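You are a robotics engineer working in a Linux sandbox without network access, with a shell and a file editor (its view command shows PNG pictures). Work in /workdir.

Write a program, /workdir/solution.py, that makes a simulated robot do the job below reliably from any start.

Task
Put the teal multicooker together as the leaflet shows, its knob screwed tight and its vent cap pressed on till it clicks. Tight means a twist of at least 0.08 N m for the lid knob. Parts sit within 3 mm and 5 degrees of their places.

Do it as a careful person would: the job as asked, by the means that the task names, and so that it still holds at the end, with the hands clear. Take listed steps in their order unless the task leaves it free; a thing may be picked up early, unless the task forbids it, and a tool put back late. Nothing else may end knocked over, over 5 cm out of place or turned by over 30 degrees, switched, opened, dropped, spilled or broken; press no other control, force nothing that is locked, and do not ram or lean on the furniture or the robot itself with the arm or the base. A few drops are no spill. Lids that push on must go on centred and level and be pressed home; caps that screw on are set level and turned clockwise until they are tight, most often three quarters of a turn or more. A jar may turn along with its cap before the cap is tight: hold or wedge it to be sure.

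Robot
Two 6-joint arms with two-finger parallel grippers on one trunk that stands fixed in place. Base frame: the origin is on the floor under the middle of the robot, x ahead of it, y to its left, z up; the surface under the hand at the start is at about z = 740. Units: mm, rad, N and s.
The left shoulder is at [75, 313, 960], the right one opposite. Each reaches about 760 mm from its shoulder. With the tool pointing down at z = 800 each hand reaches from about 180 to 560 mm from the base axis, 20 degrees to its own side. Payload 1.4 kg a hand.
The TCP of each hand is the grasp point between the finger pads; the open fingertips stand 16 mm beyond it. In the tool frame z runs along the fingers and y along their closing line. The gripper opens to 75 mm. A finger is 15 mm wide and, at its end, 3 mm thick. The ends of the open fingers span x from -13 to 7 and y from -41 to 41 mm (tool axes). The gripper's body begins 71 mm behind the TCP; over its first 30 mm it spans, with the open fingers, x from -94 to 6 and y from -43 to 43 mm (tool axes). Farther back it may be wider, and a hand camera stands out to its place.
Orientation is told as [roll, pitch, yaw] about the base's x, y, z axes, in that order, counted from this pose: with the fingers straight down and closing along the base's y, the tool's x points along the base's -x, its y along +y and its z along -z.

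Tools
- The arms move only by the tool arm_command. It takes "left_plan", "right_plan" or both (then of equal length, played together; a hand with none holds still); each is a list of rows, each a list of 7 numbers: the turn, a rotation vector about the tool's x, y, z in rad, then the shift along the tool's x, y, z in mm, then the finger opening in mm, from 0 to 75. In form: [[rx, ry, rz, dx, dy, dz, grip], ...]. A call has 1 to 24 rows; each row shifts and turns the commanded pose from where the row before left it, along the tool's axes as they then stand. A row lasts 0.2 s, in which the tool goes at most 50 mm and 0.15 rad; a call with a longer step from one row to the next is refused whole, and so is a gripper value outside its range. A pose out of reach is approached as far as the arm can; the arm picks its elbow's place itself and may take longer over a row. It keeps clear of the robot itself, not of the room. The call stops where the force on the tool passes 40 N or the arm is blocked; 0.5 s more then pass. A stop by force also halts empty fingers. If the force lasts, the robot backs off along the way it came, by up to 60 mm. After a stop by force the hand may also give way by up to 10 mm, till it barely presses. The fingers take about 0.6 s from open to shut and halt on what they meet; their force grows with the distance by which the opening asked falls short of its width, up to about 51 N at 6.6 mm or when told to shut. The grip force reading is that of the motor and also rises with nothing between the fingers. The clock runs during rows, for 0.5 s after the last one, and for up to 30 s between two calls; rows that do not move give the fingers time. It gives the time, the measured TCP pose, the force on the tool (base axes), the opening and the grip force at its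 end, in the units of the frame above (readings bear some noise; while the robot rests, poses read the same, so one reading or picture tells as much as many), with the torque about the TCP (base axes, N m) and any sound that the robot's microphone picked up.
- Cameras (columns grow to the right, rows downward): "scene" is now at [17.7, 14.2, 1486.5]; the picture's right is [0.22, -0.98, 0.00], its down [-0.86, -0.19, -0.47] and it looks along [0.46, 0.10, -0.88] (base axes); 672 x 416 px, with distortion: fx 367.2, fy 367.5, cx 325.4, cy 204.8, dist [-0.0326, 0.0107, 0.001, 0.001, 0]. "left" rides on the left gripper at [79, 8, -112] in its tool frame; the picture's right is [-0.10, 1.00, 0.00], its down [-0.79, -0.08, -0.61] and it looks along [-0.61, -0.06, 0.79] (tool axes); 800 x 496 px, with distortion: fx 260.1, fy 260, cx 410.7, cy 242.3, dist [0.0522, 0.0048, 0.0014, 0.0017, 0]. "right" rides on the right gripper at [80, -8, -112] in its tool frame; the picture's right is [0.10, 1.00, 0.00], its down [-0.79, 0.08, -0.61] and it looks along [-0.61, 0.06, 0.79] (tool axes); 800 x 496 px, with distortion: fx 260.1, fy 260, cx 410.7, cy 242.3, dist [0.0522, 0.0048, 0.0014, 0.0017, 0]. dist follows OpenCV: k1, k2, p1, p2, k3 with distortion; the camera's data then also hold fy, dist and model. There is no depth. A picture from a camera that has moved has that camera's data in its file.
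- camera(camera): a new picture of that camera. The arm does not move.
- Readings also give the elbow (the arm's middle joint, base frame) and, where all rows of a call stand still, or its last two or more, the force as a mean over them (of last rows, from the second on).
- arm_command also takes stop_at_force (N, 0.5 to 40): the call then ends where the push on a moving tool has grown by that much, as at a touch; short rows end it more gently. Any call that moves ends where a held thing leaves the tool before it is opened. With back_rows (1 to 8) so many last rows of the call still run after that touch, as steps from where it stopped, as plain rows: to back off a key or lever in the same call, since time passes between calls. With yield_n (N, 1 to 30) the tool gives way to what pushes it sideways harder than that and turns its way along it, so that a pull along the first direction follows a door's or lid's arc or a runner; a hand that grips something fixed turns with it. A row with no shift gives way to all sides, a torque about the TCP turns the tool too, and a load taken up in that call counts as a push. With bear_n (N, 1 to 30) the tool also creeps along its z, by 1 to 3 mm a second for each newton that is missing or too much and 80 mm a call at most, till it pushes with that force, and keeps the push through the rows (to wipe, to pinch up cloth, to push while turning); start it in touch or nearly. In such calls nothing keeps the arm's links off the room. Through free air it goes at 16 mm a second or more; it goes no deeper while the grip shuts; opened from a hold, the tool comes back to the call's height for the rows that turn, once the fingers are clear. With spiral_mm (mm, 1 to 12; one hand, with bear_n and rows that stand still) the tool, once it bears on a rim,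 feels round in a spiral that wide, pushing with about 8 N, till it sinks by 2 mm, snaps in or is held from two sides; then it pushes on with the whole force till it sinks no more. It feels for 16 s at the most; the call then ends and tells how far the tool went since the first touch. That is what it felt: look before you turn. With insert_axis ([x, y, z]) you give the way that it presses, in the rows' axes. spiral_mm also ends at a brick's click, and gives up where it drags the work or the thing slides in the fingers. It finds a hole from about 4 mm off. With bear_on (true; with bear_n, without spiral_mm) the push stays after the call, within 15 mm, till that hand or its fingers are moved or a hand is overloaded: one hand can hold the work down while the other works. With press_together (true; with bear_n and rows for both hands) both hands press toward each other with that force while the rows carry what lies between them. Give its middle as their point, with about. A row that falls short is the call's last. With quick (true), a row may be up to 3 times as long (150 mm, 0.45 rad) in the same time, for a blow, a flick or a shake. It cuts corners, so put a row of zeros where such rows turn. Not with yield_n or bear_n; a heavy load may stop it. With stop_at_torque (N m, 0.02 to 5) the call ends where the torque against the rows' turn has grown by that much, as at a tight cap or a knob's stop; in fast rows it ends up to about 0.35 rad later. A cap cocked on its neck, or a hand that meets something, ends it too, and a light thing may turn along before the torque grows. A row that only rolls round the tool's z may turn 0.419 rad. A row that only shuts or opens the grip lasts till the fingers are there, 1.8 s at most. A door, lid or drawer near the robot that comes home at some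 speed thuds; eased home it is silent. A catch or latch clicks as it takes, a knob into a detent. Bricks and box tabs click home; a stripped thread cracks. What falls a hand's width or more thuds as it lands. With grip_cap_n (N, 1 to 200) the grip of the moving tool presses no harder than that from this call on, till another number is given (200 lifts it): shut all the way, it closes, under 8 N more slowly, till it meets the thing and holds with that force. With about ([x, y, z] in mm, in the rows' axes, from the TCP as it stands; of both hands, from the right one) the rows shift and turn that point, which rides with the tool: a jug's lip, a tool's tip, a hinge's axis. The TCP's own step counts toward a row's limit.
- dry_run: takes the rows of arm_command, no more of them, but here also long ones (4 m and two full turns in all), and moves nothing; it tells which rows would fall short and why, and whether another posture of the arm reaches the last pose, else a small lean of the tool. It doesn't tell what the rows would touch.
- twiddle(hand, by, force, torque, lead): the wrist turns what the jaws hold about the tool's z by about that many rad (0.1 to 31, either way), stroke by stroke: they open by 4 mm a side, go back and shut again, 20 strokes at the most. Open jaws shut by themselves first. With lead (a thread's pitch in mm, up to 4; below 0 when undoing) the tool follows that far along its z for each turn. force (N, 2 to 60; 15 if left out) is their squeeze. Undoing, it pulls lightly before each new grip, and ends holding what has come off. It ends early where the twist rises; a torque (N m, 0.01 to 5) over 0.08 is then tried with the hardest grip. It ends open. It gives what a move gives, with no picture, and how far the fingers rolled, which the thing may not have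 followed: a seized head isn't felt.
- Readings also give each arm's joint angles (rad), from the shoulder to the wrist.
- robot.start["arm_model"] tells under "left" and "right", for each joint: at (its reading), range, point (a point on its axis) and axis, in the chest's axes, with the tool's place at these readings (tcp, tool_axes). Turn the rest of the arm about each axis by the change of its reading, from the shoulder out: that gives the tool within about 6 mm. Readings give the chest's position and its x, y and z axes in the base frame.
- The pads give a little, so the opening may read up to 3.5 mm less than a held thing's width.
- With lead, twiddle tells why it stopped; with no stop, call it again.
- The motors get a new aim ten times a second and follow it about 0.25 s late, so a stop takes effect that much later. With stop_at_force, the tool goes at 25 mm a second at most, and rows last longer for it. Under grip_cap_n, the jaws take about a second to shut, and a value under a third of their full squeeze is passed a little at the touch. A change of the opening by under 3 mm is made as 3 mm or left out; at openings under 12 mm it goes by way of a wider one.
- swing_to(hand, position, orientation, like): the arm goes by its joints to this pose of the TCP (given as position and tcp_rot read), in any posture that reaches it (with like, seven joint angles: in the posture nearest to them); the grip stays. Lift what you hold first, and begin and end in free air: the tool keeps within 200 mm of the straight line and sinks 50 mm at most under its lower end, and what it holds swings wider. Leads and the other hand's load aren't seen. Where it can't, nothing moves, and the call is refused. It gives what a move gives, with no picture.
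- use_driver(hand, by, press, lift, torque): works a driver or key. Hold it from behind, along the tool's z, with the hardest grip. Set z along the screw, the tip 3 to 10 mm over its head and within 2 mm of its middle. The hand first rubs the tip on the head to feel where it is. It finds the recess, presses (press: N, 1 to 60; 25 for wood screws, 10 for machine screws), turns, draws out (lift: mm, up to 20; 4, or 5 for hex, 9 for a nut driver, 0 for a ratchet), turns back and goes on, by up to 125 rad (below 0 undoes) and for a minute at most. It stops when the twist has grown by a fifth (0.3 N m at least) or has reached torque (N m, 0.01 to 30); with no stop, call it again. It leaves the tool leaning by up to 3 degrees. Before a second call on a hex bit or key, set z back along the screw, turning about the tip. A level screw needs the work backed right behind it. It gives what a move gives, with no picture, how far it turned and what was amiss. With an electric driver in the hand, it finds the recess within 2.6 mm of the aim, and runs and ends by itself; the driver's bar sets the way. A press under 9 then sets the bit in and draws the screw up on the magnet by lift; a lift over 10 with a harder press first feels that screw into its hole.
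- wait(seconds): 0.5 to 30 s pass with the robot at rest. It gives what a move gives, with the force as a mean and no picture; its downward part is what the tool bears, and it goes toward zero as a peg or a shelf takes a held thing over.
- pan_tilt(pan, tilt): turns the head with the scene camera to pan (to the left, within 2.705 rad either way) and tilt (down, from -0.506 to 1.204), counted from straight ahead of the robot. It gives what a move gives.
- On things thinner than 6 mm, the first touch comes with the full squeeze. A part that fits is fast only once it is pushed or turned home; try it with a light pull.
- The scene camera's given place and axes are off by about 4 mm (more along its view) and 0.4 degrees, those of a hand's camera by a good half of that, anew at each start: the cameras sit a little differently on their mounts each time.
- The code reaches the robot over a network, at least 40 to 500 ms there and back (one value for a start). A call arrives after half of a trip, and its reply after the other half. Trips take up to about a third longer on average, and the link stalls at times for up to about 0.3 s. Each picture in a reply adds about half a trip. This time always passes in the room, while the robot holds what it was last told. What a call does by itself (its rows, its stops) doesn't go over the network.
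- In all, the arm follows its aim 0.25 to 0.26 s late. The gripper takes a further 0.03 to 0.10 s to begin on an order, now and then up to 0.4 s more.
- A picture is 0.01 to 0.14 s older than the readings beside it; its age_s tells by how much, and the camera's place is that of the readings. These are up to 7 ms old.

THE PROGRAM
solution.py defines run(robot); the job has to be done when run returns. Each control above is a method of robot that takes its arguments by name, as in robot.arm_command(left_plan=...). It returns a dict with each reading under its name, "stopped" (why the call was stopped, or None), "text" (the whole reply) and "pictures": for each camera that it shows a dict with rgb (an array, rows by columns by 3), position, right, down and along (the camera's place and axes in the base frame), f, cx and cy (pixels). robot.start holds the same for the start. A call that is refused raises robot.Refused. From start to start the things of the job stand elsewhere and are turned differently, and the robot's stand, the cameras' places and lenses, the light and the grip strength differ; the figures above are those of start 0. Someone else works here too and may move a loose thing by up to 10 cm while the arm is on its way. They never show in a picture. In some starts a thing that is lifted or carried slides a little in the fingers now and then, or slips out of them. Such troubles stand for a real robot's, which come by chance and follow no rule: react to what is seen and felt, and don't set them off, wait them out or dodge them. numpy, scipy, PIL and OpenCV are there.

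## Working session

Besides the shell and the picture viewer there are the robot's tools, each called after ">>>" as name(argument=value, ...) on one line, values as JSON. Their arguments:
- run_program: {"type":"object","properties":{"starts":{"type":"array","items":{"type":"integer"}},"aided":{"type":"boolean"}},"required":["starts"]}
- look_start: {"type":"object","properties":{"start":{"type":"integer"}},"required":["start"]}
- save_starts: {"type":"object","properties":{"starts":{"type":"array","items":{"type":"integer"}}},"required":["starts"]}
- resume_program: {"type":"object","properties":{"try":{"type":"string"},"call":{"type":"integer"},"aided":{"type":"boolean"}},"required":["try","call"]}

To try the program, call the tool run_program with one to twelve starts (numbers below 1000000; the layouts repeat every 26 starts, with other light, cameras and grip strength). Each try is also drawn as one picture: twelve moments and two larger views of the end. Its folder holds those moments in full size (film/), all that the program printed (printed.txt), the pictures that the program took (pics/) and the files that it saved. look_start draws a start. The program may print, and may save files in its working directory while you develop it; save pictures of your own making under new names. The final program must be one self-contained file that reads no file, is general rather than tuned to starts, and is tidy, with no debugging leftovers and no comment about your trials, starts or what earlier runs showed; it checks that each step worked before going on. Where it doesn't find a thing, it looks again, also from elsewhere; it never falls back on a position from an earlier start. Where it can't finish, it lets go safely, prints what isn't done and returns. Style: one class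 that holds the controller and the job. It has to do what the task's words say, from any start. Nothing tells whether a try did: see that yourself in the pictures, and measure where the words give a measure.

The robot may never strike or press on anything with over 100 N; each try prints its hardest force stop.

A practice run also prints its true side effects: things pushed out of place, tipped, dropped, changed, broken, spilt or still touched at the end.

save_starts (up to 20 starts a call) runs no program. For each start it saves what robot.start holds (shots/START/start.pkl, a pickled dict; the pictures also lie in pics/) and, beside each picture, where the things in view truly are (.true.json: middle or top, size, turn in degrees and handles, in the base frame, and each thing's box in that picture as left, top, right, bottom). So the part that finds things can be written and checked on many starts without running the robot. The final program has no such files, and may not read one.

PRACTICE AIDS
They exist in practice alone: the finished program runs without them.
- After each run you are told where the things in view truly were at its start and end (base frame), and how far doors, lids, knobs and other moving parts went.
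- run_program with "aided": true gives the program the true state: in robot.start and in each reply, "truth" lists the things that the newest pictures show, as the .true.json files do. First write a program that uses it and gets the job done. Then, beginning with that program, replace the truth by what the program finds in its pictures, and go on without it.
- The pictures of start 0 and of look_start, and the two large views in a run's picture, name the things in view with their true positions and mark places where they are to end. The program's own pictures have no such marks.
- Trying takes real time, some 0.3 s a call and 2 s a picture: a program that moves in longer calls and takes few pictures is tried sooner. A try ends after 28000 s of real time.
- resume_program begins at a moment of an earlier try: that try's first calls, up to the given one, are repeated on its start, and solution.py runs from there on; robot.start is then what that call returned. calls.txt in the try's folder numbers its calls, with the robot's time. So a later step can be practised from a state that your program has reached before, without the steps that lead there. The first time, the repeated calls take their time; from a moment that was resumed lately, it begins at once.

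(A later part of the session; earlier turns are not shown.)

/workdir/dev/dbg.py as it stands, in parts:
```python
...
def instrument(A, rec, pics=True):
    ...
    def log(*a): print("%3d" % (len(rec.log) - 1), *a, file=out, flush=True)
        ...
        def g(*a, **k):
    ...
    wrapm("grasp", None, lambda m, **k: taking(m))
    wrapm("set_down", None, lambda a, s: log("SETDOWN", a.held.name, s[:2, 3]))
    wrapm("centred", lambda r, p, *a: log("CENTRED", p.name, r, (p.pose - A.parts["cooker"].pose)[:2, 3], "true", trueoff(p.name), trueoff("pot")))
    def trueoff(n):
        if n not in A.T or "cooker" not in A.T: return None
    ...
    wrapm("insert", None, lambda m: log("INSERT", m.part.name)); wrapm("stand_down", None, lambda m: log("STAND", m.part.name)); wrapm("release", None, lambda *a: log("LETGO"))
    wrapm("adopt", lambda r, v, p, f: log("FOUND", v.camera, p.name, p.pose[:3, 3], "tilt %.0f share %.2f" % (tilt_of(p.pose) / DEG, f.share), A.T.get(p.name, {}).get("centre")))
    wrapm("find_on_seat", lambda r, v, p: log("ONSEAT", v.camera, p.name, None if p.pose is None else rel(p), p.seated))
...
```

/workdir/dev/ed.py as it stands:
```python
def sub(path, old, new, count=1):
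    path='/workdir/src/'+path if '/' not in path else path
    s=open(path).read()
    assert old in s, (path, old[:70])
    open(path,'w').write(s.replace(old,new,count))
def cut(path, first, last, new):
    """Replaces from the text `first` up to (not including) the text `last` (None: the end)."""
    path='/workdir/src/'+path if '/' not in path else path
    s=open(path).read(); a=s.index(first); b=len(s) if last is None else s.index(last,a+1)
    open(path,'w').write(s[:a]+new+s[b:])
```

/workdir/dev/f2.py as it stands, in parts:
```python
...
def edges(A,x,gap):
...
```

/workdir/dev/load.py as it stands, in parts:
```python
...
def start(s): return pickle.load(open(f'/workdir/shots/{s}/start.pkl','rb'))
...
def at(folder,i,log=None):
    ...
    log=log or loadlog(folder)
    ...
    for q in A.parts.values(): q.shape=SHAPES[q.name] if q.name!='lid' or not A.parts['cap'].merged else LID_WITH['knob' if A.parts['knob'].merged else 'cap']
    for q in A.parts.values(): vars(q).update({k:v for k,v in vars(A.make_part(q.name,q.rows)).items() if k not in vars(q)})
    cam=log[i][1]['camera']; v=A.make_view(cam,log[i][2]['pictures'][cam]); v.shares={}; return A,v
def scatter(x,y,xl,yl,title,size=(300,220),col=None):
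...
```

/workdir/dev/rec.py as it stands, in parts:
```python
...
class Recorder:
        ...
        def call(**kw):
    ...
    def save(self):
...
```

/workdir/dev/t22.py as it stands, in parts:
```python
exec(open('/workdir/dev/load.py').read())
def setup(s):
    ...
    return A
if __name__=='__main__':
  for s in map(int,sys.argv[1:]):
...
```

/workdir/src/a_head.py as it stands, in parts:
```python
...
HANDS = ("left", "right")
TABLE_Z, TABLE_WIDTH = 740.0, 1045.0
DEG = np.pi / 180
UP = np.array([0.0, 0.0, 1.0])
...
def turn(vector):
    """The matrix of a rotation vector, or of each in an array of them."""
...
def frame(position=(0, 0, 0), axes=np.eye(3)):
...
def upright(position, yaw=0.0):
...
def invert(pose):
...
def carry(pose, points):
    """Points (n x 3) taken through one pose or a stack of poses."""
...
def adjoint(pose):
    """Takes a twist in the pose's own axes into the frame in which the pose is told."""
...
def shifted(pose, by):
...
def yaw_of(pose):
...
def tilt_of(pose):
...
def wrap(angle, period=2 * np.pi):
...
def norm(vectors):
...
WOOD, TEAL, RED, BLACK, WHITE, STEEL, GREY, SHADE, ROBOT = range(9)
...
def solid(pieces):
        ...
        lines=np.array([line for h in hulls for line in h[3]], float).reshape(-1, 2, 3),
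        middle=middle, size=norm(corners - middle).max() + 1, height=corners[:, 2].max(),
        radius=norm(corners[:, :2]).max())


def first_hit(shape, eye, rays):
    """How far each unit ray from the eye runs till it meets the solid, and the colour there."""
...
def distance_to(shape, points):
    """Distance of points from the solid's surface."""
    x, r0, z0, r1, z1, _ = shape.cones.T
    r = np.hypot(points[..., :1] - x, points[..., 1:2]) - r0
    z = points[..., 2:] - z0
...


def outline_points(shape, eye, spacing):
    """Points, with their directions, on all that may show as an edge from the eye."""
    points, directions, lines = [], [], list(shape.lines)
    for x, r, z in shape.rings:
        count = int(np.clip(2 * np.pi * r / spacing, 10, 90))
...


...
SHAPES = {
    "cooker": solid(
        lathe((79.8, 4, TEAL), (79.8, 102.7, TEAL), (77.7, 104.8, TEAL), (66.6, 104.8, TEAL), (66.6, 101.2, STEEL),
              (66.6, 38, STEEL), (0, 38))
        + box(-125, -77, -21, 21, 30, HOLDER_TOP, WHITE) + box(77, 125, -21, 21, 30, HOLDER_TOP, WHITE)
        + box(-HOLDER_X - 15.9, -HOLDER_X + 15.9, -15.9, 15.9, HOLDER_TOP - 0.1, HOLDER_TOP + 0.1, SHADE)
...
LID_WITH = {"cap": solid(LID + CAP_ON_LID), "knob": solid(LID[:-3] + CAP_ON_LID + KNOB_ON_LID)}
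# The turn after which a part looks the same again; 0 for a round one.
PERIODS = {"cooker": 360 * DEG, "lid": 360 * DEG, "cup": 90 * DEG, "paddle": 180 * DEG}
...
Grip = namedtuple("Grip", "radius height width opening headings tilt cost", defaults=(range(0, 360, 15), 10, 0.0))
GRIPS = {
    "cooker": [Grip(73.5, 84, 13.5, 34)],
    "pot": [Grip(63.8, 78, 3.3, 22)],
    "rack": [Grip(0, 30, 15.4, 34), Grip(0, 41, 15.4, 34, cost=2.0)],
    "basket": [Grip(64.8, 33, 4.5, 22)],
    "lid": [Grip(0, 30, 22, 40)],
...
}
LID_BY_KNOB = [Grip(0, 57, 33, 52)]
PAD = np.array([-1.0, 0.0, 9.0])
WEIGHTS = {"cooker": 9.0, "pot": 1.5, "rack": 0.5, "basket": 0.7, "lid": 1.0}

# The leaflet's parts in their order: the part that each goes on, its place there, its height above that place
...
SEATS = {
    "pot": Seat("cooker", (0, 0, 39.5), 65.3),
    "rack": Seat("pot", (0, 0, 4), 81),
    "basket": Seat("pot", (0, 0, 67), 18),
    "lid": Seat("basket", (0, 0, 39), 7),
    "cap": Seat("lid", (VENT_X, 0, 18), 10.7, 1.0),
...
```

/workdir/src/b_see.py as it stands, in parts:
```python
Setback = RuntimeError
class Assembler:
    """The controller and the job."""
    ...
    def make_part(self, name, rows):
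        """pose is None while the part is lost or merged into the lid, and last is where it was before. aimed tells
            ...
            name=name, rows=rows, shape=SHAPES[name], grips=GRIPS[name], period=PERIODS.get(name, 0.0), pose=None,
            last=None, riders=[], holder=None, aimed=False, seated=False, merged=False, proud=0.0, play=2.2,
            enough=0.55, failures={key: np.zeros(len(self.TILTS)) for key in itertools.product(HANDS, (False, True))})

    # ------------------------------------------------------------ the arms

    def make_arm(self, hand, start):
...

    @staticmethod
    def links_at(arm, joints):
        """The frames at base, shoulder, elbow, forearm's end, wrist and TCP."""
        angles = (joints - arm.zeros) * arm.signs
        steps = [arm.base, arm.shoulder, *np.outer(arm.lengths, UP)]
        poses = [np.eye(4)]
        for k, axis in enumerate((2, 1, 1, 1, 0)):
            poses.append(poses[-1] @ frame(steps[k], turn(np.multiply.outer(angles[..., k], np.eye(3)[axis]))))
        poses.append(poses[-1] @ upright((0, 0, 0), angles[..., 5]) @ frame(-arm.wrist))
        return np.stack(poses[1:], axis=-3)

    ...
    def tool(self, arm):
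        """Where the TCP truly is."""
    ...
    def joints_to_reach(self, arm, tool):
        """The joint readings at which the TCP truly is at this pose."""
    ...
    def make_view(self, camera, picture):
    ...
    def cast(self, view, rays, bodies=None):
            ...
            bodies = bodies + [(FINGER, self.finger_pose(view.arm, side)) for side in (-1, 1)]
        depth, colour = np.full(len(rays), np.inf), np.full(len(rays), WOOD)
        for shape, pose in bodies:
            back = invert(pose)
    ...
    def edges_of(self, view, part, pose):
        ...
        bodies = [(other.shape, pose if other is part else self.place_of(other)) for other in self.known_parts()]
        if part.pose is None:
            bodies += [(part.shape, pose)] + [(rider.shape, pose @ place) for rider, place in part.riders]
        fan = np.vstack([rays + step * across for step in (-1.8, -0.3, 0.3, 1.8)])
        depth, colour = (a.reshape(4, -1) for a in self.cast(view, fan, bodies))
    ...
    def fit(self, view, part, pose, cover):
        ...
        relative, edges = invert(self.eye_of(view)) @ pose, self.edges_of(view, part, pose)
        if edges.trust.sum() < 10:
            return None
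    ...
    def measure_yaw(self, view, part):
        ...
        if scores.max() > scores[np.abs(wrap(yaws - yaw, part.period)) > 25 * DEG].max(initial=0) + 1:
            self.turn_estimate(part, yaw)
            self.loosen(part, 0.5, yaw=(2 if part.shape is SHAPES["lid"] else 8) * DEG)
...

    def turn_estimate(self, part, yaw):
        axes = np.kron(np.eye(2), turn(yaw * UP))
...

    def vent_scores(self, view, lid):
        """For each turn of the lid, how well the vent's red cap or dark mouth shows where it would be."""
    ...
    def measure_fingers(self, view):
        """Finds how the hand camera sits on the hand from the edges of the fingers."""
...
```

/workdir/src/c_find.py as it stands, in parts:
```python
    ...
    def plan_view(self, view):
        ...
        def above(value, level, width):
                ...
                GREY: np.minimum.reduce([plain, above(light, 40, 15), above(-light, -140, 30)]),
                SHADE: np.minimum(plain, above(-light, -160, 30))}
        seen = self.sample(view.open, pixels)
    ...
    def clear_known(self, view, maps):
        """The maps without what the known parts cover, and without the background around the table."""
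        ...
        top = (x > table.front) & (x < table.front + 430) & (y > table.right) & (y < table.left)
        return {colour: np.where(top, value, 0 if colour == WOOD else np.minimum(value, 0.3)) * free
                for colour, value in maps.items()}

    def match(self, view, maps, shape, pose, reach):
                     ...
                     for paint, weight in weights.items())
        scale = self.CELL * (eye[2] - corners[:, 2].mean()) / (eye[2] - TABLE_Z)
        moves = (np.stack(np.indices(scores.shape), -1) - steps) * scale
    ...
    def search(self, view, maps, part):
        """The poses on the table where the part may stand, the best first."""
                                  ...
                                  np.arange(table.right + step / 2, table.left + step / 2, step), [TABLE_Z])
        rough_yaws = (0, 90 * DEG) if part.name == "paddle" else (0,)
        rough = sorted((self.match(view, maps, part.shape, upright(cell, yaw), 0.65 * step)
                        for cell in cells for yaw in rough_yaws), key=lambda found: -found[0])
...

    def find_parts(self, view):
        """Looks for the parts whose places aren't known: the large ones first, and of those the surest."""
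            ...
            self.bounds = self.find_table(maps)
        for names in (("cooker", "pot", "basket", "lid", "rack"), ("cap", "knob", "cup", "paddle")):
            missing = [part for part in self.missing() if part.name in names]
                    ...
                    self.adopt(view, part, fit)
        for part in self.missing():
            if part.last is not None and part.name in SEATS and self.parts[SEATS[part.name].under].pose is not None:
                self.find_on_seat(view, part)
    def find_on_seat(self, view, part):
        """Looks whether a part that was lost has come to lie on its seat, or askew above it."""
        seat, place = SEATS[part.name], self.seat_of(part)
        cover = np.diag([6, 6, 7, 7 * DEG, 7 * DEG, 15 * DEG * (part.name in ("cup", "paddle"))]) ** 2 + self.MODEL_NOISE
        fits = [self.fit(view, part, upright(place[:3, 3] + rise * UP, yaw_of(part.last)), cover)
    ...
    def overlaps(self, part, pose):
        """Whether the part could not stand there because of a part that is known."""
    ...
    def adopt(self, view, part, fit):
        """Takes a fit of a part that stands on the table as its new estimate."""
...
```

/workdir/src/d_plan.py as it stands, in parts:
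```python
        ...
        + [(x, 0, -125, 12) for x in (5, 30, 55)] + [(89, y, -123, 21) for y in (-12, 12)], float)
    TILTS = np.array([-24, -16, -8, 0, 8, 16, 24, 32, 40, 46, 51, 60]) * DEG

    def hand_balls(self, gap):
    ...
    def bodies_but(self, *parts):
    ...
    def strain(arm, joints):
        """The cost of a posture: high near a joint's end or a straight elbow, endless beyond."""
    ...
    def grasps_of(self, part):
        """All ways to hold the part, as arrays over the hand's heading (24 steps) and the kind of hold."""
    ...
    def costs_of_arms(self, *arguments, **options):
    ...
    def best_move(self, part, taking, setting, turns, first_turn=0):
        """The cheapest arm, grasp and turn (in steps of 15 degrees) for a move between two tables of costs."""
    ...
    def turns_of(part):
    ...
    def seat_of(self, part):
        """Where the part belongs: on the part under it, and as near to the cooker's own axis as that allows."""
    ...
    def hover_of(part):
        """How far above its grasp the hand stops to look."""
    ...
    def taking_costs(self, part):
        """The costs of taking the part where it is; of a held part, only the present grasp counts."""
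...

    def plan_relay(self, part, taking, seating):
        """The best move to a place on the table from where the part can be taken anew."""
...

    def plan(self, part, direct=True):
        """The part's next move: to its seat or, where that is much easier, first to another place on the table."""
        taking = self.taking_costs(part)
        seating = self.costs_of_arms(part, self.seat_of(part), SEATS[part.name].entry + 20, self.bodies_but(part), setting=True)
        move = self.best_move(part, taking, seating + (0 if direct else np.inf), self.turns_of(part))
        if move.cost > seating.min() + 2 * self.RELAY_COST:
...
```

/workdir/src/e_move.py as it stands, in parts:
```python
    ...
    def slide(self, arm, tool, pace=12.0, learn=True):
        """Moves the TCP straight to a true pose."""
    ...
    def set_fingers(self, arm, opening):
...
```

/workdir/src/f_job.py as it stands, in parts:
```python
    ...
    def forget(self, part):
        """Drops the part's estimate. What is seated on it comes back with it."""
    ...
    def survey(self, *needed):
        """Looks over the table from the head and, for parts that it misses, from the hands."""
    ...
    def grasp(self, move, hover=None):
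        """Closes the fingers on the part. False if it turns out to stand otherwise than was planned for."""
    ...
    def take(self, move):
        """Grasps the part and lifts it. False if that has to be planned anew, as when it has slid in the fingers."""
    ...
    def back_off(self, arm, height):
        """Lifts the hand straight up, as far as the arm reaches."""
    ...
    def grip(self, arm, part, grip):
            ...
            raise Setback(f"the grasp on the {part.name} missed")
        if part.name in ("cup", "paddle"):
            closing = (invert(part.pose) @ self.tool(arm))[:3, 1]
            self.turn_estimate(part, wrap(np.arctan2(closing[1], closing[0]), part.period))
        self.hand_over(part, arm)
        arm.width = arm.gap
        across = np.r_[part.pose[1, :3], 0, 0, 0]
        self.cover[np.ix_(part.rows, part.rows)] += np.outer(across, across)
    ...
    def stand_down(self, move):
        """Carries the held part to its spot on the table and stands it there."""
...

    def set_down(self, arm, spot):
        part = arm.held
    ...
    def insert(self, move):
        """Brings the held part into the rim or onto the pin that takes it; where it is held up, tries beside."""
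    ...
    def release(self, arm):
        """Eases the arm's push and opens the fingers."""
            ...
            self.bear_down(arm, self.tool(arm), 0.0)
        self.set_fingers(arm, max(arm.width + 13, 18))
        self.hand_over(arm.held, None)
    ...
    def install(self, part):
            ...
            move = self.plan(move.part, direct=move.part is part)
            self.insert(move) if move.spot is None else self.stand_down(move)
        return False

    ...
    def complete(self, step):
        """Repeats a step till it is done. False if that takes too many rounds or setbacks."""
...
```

```bash
cd /workdir; cat > /tmp/e6.py <<'EOF'
exec(open('/workdir/dev/ed.py').read())
sub('a_head.py','''        middle=middle, size=norm(corners - middle).max() + 1, height=corners[:, 2].max(),
        radius=norm(corners[:, :2]).max())
''','''        middle=middle, size=norm(corners - middle).max() + 1, height=corners[:, 2].max(), inner=None)


def laid(shape, level, tilt=90):
    """The solid on its side, its top toward +x and the origin under this level of it."""
    pose = frame(axes=turn((0, tilt * DEG, 0))) @ frame((0, 0, -level))
    pose[2, 3] -= carry(pose, shape.corners)[:, 2].min()
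    corners = carry(pose, shape.corners)
    return SimpleNamespace(inner=shape, pose=pose, corners=corners, middle=carry(pose, [shape.middle])[0],
                           size=shape.size, height=corners[:, 2].max())
''')
sub('a_head.py','''    depth, colour = np.full(len(rays), np.inf), np.full(len(rays), WOOD)
    near = np.flatnonzero''','''    if shape.inner:
        return first_hit(shape.inner, carry(invert(shape.pose), [eye])[0], rays @ shape.pose[:3, :3])
    depth, colour = np.full(len(rays), np.inf), np.full(len(rays), WOOD)
    near = np.flatnonzero''')
sub('a_head.py','''    x, r0, z0, r1, z1, _ = shape.cones.T
    r = np.hypot''','''    if shape.inner:
        return distance_to(shape.inner, carry(invert(shape.pose), points))
    x, r0, z0, r1, z1, _ = shape.cones.T
    r = np.hypot''')
sub('a_head.py','''    points, directions, lines = [], [], list(shape.lines)
''','''    if shape.inner:
        points, directions = outline_points(shape.inner, carry(invert(shape.pose), [eye])[0], spacing)
        return carry(shape.pose, points), directions @ shape.pose[:3, :3].T
    points, directions, lines = [], [], list(shape.lines)
''')
sub('a_head.py','''# The turn after which''','''# The parts that may fall over, as they then lie.
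LYING = {"cap": laid(SHAPES["cap"], 12.5), "knob": laid(SHAPES["knob"], 21), "cup": laid(SHAPES["cup"], 34),
         "paddle": laid(SHAPES["paddle"], 50, 94)}
# The turn after which''')
sub('a_head.py','''LID_BY_KNOB = [Grip(0, 57, 33, 52)]
''','''LID_BY_KNOB = [Grip(0, 57, 33, 52)]
LYING_GRIPS = {"cap": [Grip(0, 13, 20, 44, (0, 180))], "knob": [Grip(0, 18, 33, 56, (0, 180))],
               "cup": [Grip(0, 18, 29.6, 54, (0, 180))], "paddle": [Grip(0, 13.5, 20, 62, (0, 180))]}
''')
sub('d_plan.py','[-24, -16,','[-40, -32, -24, -16,')
sub('b_see.py','''holder=None, aimed=False, seated=False, merged=False,''','''holder=None, lying=False, aimed=False, seated=False, merged=False,''')
sub('b_see.py','''    # ------------------------------------------------------------ the arms
''','''    @staticmethod
    def set_stance(part, lying):
        """Gives a part that may fall over the model for standing or for lying."""
        if part.name in LYING:
            part.shape, part.grips = (LYING[part.name], LYING_GRIPS[part.name]) if lying else (SHAPES[part.name], GRIPS[part.name])
            part.lying, part.period = lying, 360 * DEG if lying else PERIODS.get(part.name, 0.0)

    # ------------------------------------------------------------ the arms
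''')
cut('b_see.py','    def turn_estimate(','    def vent_scores','''    def reframe(self, part, pose):
        """Moves the part's estimate, with its uncertainty, to a pose told in its own frame."""
        part.pose, change = part.pose @ pose, adjoint(invert(pose))
        self.cover[part.rows, :] = change @ self.cover[part.rows, :]
        self.cover[:, part.rows] = self.cover[:, part.rows] @ change.T

''')
sub('b_see.py','self.turn_estimate(part, yaw)','self.reframe(part, upright((0, 0, 0), yaw))')
sub('f_job.py','''        if part.name in ("cup", "paddle"):
            closing = (invert(part.pose) @ self.tool(arm))[:3, 1]
            self.turn_estimate(part, wrap(np.arctan2(closing[1], closing[0]), part.period))
''','''        if part.name in ("cup", "paddle") or part.lying:
            closing = (invert(part.pose) @ self.tool(arm))[:3, 1]
            self.reframe(part, upright((0, 0, 0), wrap(np.arctan2(closing[1], closing[0]), 90 * DEG if part.lying else part.period)))
''')
sub('f_job.py','''        arm.width = arm.gap
''','''        arm.width, arm.loose = arm.gap, grip.opening if part.lying else max(arm.gap + 13, 18)
''')
sub('f_job.py','self.set_fingers(arm, max(arm.width + 13, 18))','self.set_fingers(arm, arm.loose)')
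sub('b_see.py','if edges.trust.sum() < 10:','if edges.trust.sum() < 8:',2)
# search
sub('c_find.py','''        return {colour: np.where(top, value, 0 if colour == WOOD else np.minimum(value, 0.3)) * free
                for colour, value in maps.items()}
''','''        return {colour: np.where(top | (colour == "seen"), value, 0 if colour == WOOD else np.minimum(value, 0.3)) * free
                for colour, value in maps.items()}
''')
sub('c_find.py','''                SHADE: np.minimum(plain, above(-light, -160, 30))}''','''                SHADE: np.minimum(plain, above(-light, -160, 30)), "seen": 1.0}''')
sub('c_find.py','''        scale = self.CELL * (eye[2]''','''        scores /= np.maximum(cv2.matchTemplate(maps["seen"][window], sum(weights.values()).astype(np.float32), cv2.TM_CCORR), 0.65)
        scale = self.CELL * (eye[2]''')
sub('c_find.py','''        rough_yaws = (0, 90 * DEG) if part.name == "paddle" else (0,)
''','''        rough_yaws = np.arange(0, 360, 30) * DEG if part.lying else (0, 90 * DEG) if part.name == "paddle" else (0,)
''')
cut('c_find.py','        for names in (("cooker"','        for part in self.missing():\n            if part.last','''        for small in (False, True, True):
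            missing = [part for part in self.missing() if (part.name in LYING) == small]
            free = self.clear_known(view, maps) if missing else None
            found = [entry for part in missing for entry in self.sightings(view, free, part)]
            for _, part, lying, fit in sorted(found, key=lambda entry: -entry[0]):
                if part.pose is None:
                    self.set_stance(part, lying)
                    if not self.overlaps(part, fit.pose):
                        self.adopt(view, part, fit)
''')
sub('c_find.py','''    def find_parts(self, view):''','''    def sightings(self, view, maps, part):
        """The fits of the part on the table that its colours and edges bear out; a lost one may have fallen over."""
        for lying in (True, False) if part.name in LYING and part.last is not None else (False,):
            self.set_stance(part, lying)
            cover = np.diag([5, 5, 0, 0, 0, 8 * DEG * bool(part.period)]) ** 2 + self.MODEL_NOISE
            for score, pose in self.search(view, maps, part):
                fit = score > part.enough - 0.25 and self.fit(view, part, pose, cover)
                if fit and fit.share > part.enough and score + fit.share > part.enough + 0.5:
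                    yield score + fit.share, part, lying, fit

    def find_parts(self, view):''')
sub('c_find.py','''        seat, place = SEATS[part.name], self.seat_of(part)
''','''        self.set_stance(part, False)
        seat, place = SEATS[part.name], self.seat_of(part)
''')
sub('f_job.py','''            if part.pose is None:
                raise Setback(f"the {part.name} can't be found")''','''            if part.pose is None:
                part.enough = max(part.enough - 0.04, 0.35)
                raise Setback(f"the {part.name} can't be found")''')
# planning
sub('d_plan.py','''        seating = self.costs_of_arms(part, self.seat_of(part), SEATS[part.name].entry + 20, self.bodies_but(part), setting=True)
        move =''','''        seating = self.righting_costs(part)[1].min(0) if part.lying else self.costs_of_arms(
            part, self.seat_of(part), SEATS[part.name].entry + 20, self.bodies_but(part), setting=True)
        move =''')
cut('d_plan.py','    def plan_relay(','    def plan(self','''    def table_spots(self):
        return upright(list(itertools.product(self.bounds.front + np.arange(40, 300, 35), range(-420, 421, 35), [TABLE_Z])))

    def righting_costs(self, part):
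        """Poses at which a part that lies could be stood up, and the costs of having the hand on it at each."""
        spots, chosen, shape = self.table_spots(), [], part.shape
        crowding = self.crowding(part, spots)
        for arm, reach in itertools.product(self.arms.values(), (240, 320, 420, 500)):
            chosen.append((crowding + np.abs(norm(spots[:, :2, 3] - arm.base[:2]) - reach) / 10 + np.abs(spots[:, 1, 3]) / 200).argmin())
        poses = (spots[chosen, None] @ upright((0, 0, 0), np.arange(12) * 30 * DEG)).reshape(-1, 4, 4)
        costs = [self.costs_of_arms(part, pose @ invert(shape.pose), shape.inner.height + 20, self.bodies_but(part)) for pose in poses]
        return poses, np.array(costs) + np.repeat(crowding[chosen], 12)[:, None, None, None]

    def plan_relay(self, part, taking, seating):
        """The best move to a place on the table from where the part can be taken anew."""
        spots = self.table_spots()
        crowding, best = self.crowding(part, spots), SimpleNamespace(cost=np.inf)
        reaches = np.array([norm(spots[:, :2, 3] - arm.base[:2]) for arm in self.arms.values()])
        takers, seaters = (np.isfinite(table).any((1, 2)) for table in (taking, seating))
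        far = sum(np.abs(reaches[able] - 340).min(0, initial=1e4) for able in (takers, seaters))
        tried = []
        for index in np.argsort(crowding + far / 40):
            spot = spots[index]
            if len(tried) < 14 and np.isfinite(crowding[index]) and all(norm(spot[:2, 3] - t) > 60 for t in tried):
                tried.append(spot[:2, 3])
                there = self.costs_of_arms(part, spot, self.hover_of(part), self.bodies_but(part))
                for steps in range(round(part.period / (15 * DEG)) or 1):
                    move = self.best_move(part, taking, there, (np.array(self.turns_of(part)) + steps) % 24)
                    move.cost += self.best_move(part, there, seating, self.turns_of(part), steps).cost
                    move.cost, move.spot = move.cost + crowding[index] + self.RELAY_COST, spot
                    if move.cost < best.cost and np.isfinite(self.crowding(part, spot[None] @ upright((0, 0, 0), move.yaw))):
                        best = move
        return best

''')
sub('f_job.py','''            self.insert(move) if move.spot is None else self.stand_down(move)
''','''            if move.spot is not None:
                self.stand_down(move)
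            elif move.part.lying:
                self.stand_up(move)
            else:
                self.insert(move)
''')
sub('f_job.py','''    def set_down(self, arm, spot):''','''    def stand_up(self, move):
        """Stands the held part, which had fallen over, upright on the table."""
        poses, costs = self.righting_costs(move.part)
        move.spot = poses[costs[(slice(None), HANDS.index(move.arm.hand), *move.grasp)].argmin()]
        self.reframe(move.part, move.part.shape.pose)
        self.set_stance(move.part, False)
        self.stand_down(move)

    def set_down(self, arm, spot):''')
sub('/workdir/dev/dbg.py','"tilt %.0f share %.2f" % (tilt_of(p.pose) / DEG, f.share)','"%s yaw %.0f share %.2f" % ("LYING" if p.lying else "up", yaw_of(p.pose) / DEG, f.share)')
for f in ('/workdir/dev/load.py','/workdir/dev/resume.py'):
    s=open(f).read()
    s=s.replace("if k not in vars(q)})\n","if k not in vars(q)}); q.failures=A.make_part(q.name,q.rows).failures; A.set_stance(q,q.lying)\n")
    open(f,'w').write(s)
EOF
python3 /tmp/e6.py; cat > dev/t24.py <<'EOF'
exec(open('/workdir/dev/t22.py').read().split("if __name__")[0])
rng=np.random.default_rng(int(sys.argv[1]))
for s in map(int,sys.argv[2:]):
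    A=setup(s); c=A.parts['cooker']; o='%2d'%s
    for n in ('pot','rack','basket','lid'):
        p=A.parts[n]; p.pose=A.seat_of(p); p.seated=True
    for n in LYING:
        p=A.parts[n]
        if p.pose is None: continue
        P=p.pose; A.set_stance(p,True); yaw=rng.uniform(-np.pi,np.pi); p.pose=upright(P[:3,3],yaw)@frame((p.shape.middle[0]*0+p.shape.size*.8,0,0)); t=time.time()
        try:
            m=A.plan(p); o+=' | %s %s y%.0f: %s%s %.0f t%.0f h%d%s'%(n[:3],p.pose[:2,3].round(),yaw/DEG,m.part.name[:3] if m.part is not p else '','relay' if m.spot is not None else 'direct',m.cost,A.TILTS[m.grasp[1]%len(A.TILTS)]/DEG,m.grasp[0]*15,m.arm.hand[0])
        except Setback: o+=' | %s %s y%.0f NONE (take %s, right %s)'%(n[:3],p.pose[:2,3].round(),yaw/DEG,np.isfinite(A.taking_costs(p)+A.grasps_of(p).costs).any(),np.isfinite(A.righting_costs(p)[1].min(0)+A.grasps_of(p).costs).any())
        A.set_stance(p,False); p.pose=A.seat_of(p); p.seated=True
    print(o.replace('.]',']').replace('. ',' '),'%.0fs'%(time.time()-t),flush=True)
EOF
(python3 dev/t24.py 1 0 2 4 6 > /tmp/a.txt 2>&1 & python3 dev/t24.py 2 3 5 7 9 > /tmp/b.txt 2>&1; wait); cat /tmp/a.txt /tmp/b.txt | cut -c1-250
```

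```text
 0 | cap [ 556 -248] y4 NONE (take True, right True) | kno [375 -65] y162: direct 22 t46 h180r | cup [518 480] y-128: direct 22 t40 h180l | pad [367 499] y162: direct 22 t32 h180l 1s
 2 | cap [512 -92] y-68 NONE (take True, right True) | kno [ 565 -204] y-28: relay 48 t16 h0r | cup [491 524] y118: relay 48 t8 h180l | pad [410 516] y-33: direct 25 t-32 h0l 2s
 4 | cap [ 457 -253] y18 NONE (take True, right True) | kno [ 494 -335] y-170: direct 22 t46 h180r | cup [436 586] y91: relay 50 t24 h0l | pad [575 572] y14: relay 49 t32 h0l 2s
 6 | cap [ 438 -169] y-61 NONE (take True, right True) | kno [ 587 -312] y104: direct 24 t46 h180r | cup [437 447] y-71: direct 23 t-32 h0l | pad [666  83] y-17: relay 50 t46 h0l 2s
 3 | cap [ 580 -358] y-86 NONE (take True, right True) | kno [ 528 -350] y-73: relay 48 t8 h0r | cup [365 227] y113: direct 22 t40 h180l | pad [424 440] y-147: direct 22 t32 h180l 1s
 5 | cap [ 563 -424] y36 NONE (take True, right True) | kno [ 446 -424] y82: direct 23 t46 h180r | cup [386 164] y-112: relay 47 t8 h180l | pad [446 352] y-160: direct 21 t32 h180l 1s
 7 | cap [ 381 -344] y-81 NONE (take True, right True) | kno [491 -87] y57: relay 49 t32 h0r | cup [604 427] y22: relay 49 t32 h0l | pad [461 387] y-126: direct 22 t32 h180l 1s
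 9 | cap [ 608 -240] y-24 NONE (take True, right True) | kno [ 303 -260] y61: direct 24 t-40 h0r | cup [583 432] y-28: padrelay 44 t16 h270l | pad [485 511] y48: relay 48 t16 h0l 2s
```

```bash
cd /workdir; cat > /tmp/q.py <<'EOF'
exec(open('/workdir/dev/t22.py').read().split("if __name__")[0])
A=setup(6); p=A.parts['cap']
for level,h in ((12.5,13),(14,13),(14,14.5),(15,15),(15.5,14),(13.5,16)):
    LYING['cap']=laid(SHAPES['cap'],level); LYING_GRIPS['cap']=[Grip(0,h,20,44,(0,180))]; A.set_stance(p,True); g=A.grasps_of(p); o='%s %s: '%(level,h)
    b=A.hand_balls(44)
    for hd in (0,12):
        for k,t in enumerate(A.TILTS):
            T=g.tools[hd,k]; f1=(carry(T,b[:,:3])[:,2]-b[:,3]).min(); f2=(carry(invert(p.shape.pose)@T,b[:,:3])[:,2]-b[:,3]).min()
            if min(f1,f2)>-4: o+=' h%d t%.0f %.1f %.1f;'%(hd*15,t/DEG,f1,f2)
    print(o)
EOF
python3 /tmp/q.py
```

```text
12.5 13:  h0 t-40 -0.9 2.9; h180 t51 3.4 0.0;
14 13:  h0 t-40 -0.9 4.4; h180 t51 3.4 1.5;
14 14.5:  h0 t-40 0.6 4.4; h180 t51 4.9 1.5;
15 15:  h0 t-40 1.1 5.4; h180 t51 5.4 2.5;
15.5 14:  h0 t-40 0.1 5.9; h180 t51 4.4 3.0;
13.5 16:  h0 t-40 2.1 3.9; h180 t51 6.4 1.0;
```

```bash
cd /workdir; python3 - <<'EOF'
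exec(open('/workdir/dev/ed.py').read())
sub('a_head.py','laid(SHAPES["cap"], 12.5)','laid(SHAPES["cap"], 14)')
sub('a_head.py','"cap": [Grip(0, 13, 20, 44, (0, 180))]','"cap": [Grip(0, 14.5, 20, 44, (0, 180))]')
EOF
cat > dev/p13.py <<'EOF'


def run(robot):
    rec = Recorder(robot)
    A = Assembler(rec); instrument(A, rec)
    try:
        for hand in HANDS:
            A.measure_fingers(A.make_view(hand, robot.start["pictures"][hand]))
        A.call("pan_tilt", pan=0.05, tilt=1.0)
        for name in LYING:
            p = A.parts[name]

            def topple():
                A.survey(p)
                taking = A.taking_costs(p) + np.resize(np.where(A.TILTS < 30 * DEG, 20, 0), len(A.grasps_of(p).grips))
                m = A.best_move(p, taking, np.zeros_like(taking), [0])
                if not A.take(m): return False
                arm = m.arm; t0 = A.tool(arm)
                pad = carry(t0, [PAD])[0]
                for ang in (75, 65, 55, 45, 35):
                    T = t0 @ frame(PAD) @ frame(axes=turn((0, ang * DEG, 0))) @ frame(-PAD)
                    b = A.hand_balls(50)
                    low = min(carry(T @ p.pose, p.shape.corners)[:, 2].min(), (carry(T, b[:, :3])[:, 2] - b[:, 3]).min())
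                    T = shifted(T, (TABLE_Z + 4 - low) * UP)
                    if np.isfinite(A.strain(arm, A.joints_to_reach(arm, T))): break
                A.slide(arm, shifted(T, 15 * UP)); A.slide(arm, T)
                A.release(arm); A.forget(p); A.back_off(arm, 70)
                A.log("TOPPLED", name, ang)
                return True

            def right():
                A.survey(p)
                t = A.T.get(name, {}); A.log("TRUE", name, t.get("centre"), t.get("tilt"), t.get("yaw"), "believed lying" if p.lying else "believed up")
                if not p.lying and not p.holder: return True
                m = A.plan(p)
                if A.take(m):
                    m = A.plan(m.part, direct=m.part is p)
                    A.stand_up(m) if m.spot is None else A.stand_down(m)
                return False
            if A.complete(topple): print(name, A.complete(right), A.T[name].get("tilt"))
        A.complete(A.empty_hands)
    finally:
        rec.save()
EOF
./mk.sh dev/rec.py dev/dbg.py dev/p13.py
```

```text
2057 solution.py
```

>>> run_program(starts=[9], aided=true)

```text
start 9: the program ran to its end; ended at 514 s after 208 calls; force stops 0; side effects: none; picture: runs/025_start9/film.png
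truly, at the start (base frame, mm): mini multicooker middle [426.0, 110.0, 792.0], turned -99.0 degrees; inner pot middle [442.0, 365.0, 782.0], turned -94.0 degrees; steam rack middle [486.0, -323.0, 765.0], turned 107.0 degrees; steamer basket middle [334.0, 524.0, 763.0], turned 180.0 degrees; steel lid middle [472.0, -165.0, 763.0], turned 92.0 degrees; drip cup middle [559.0, 445.0, 766.0], turned 137.0 degrees; rice paddle middle [448.0, 470.0, 807.0], turned 104.0 degrees; vent cap middle [598.0, -235.0, 749.0], turned 147.0 degrees; lid knob middle [295.0, -275.0, 755.0], turned 25.0 degrees
truly, at the end (base frame, mm): mini multicooker middle [426.0, 110.0, 792.0], turned -99.0 degrees; inner pot middle [444.0, 369.0, 782.0], turned -95.0 degrees; steam rack middle [486.0, -323.0, 765.0], turned 107.0 degrees; steamer basket middle [334.0, 524.0, 763.0], turned 180.0 degrees; steel lid middle [472.0, -165.0, 763.0], turned 92.0 degrees; drip cup middle [350.0, 267.0, 755.0], turned -115.0 degrees; rice paddle middle [474.0, 477.0, 759.0], turned 105.0 degrees; vent cap middle [293.0, -241.0, 750.0], turned -150.0 degrees; lid knob middle [325.0, -114.0, 755.0], turned 117.0 degrees
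Setback: a pose is out of reach.
Setback: the cap isn't where it was.
cap True 90
knob True 70
Setback: a pose is out of reach.
Setback: the cup can't be found.
Setback: the cup can't be found.
Setback: the cup can't be found.
Setback: the cup can't be found.
Setback: the cup can't be found.
Setback: the cup can't be found.
cup True 90
Setback: the paddle can't be found.
Setback: the paddle isn't where it was.
Setback: the paddle isn't where it was.
Setback: the paddle isn't where it was.
Setback: the paddle isn't where it was.
Setback: the paddle isn't where it was.
Setback: the paddle isn't where it was.
paddle False 85
```

```bash
cd /workdir; ls; wc -l src/*.py; cat mk.sh; ls runs | tail -5
```

```text
__pycache__
dev
layouts.txt
m0.png
m1.png
m2.png
mk.sh
pics
runs
shots
solution.py
src
start0
tab.py
v.png
   311 src/a_head.py
   579 src/b_see.py
   165 src/c_find.py
   297 src/d_plan.py
   131 src/e_move.py
   426 src/f_job.py
  1909 total
#!/bin/bash
# usage: mk.sh [dev files...]  (no args: final program)
cd /workdir && cat src/[a-y]_*.py "$@" > solution.py && python3 -m py_compile solution.py && wc -l solution.py
024_start21
024_start22
024_start23
024_start24
025_start9
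```

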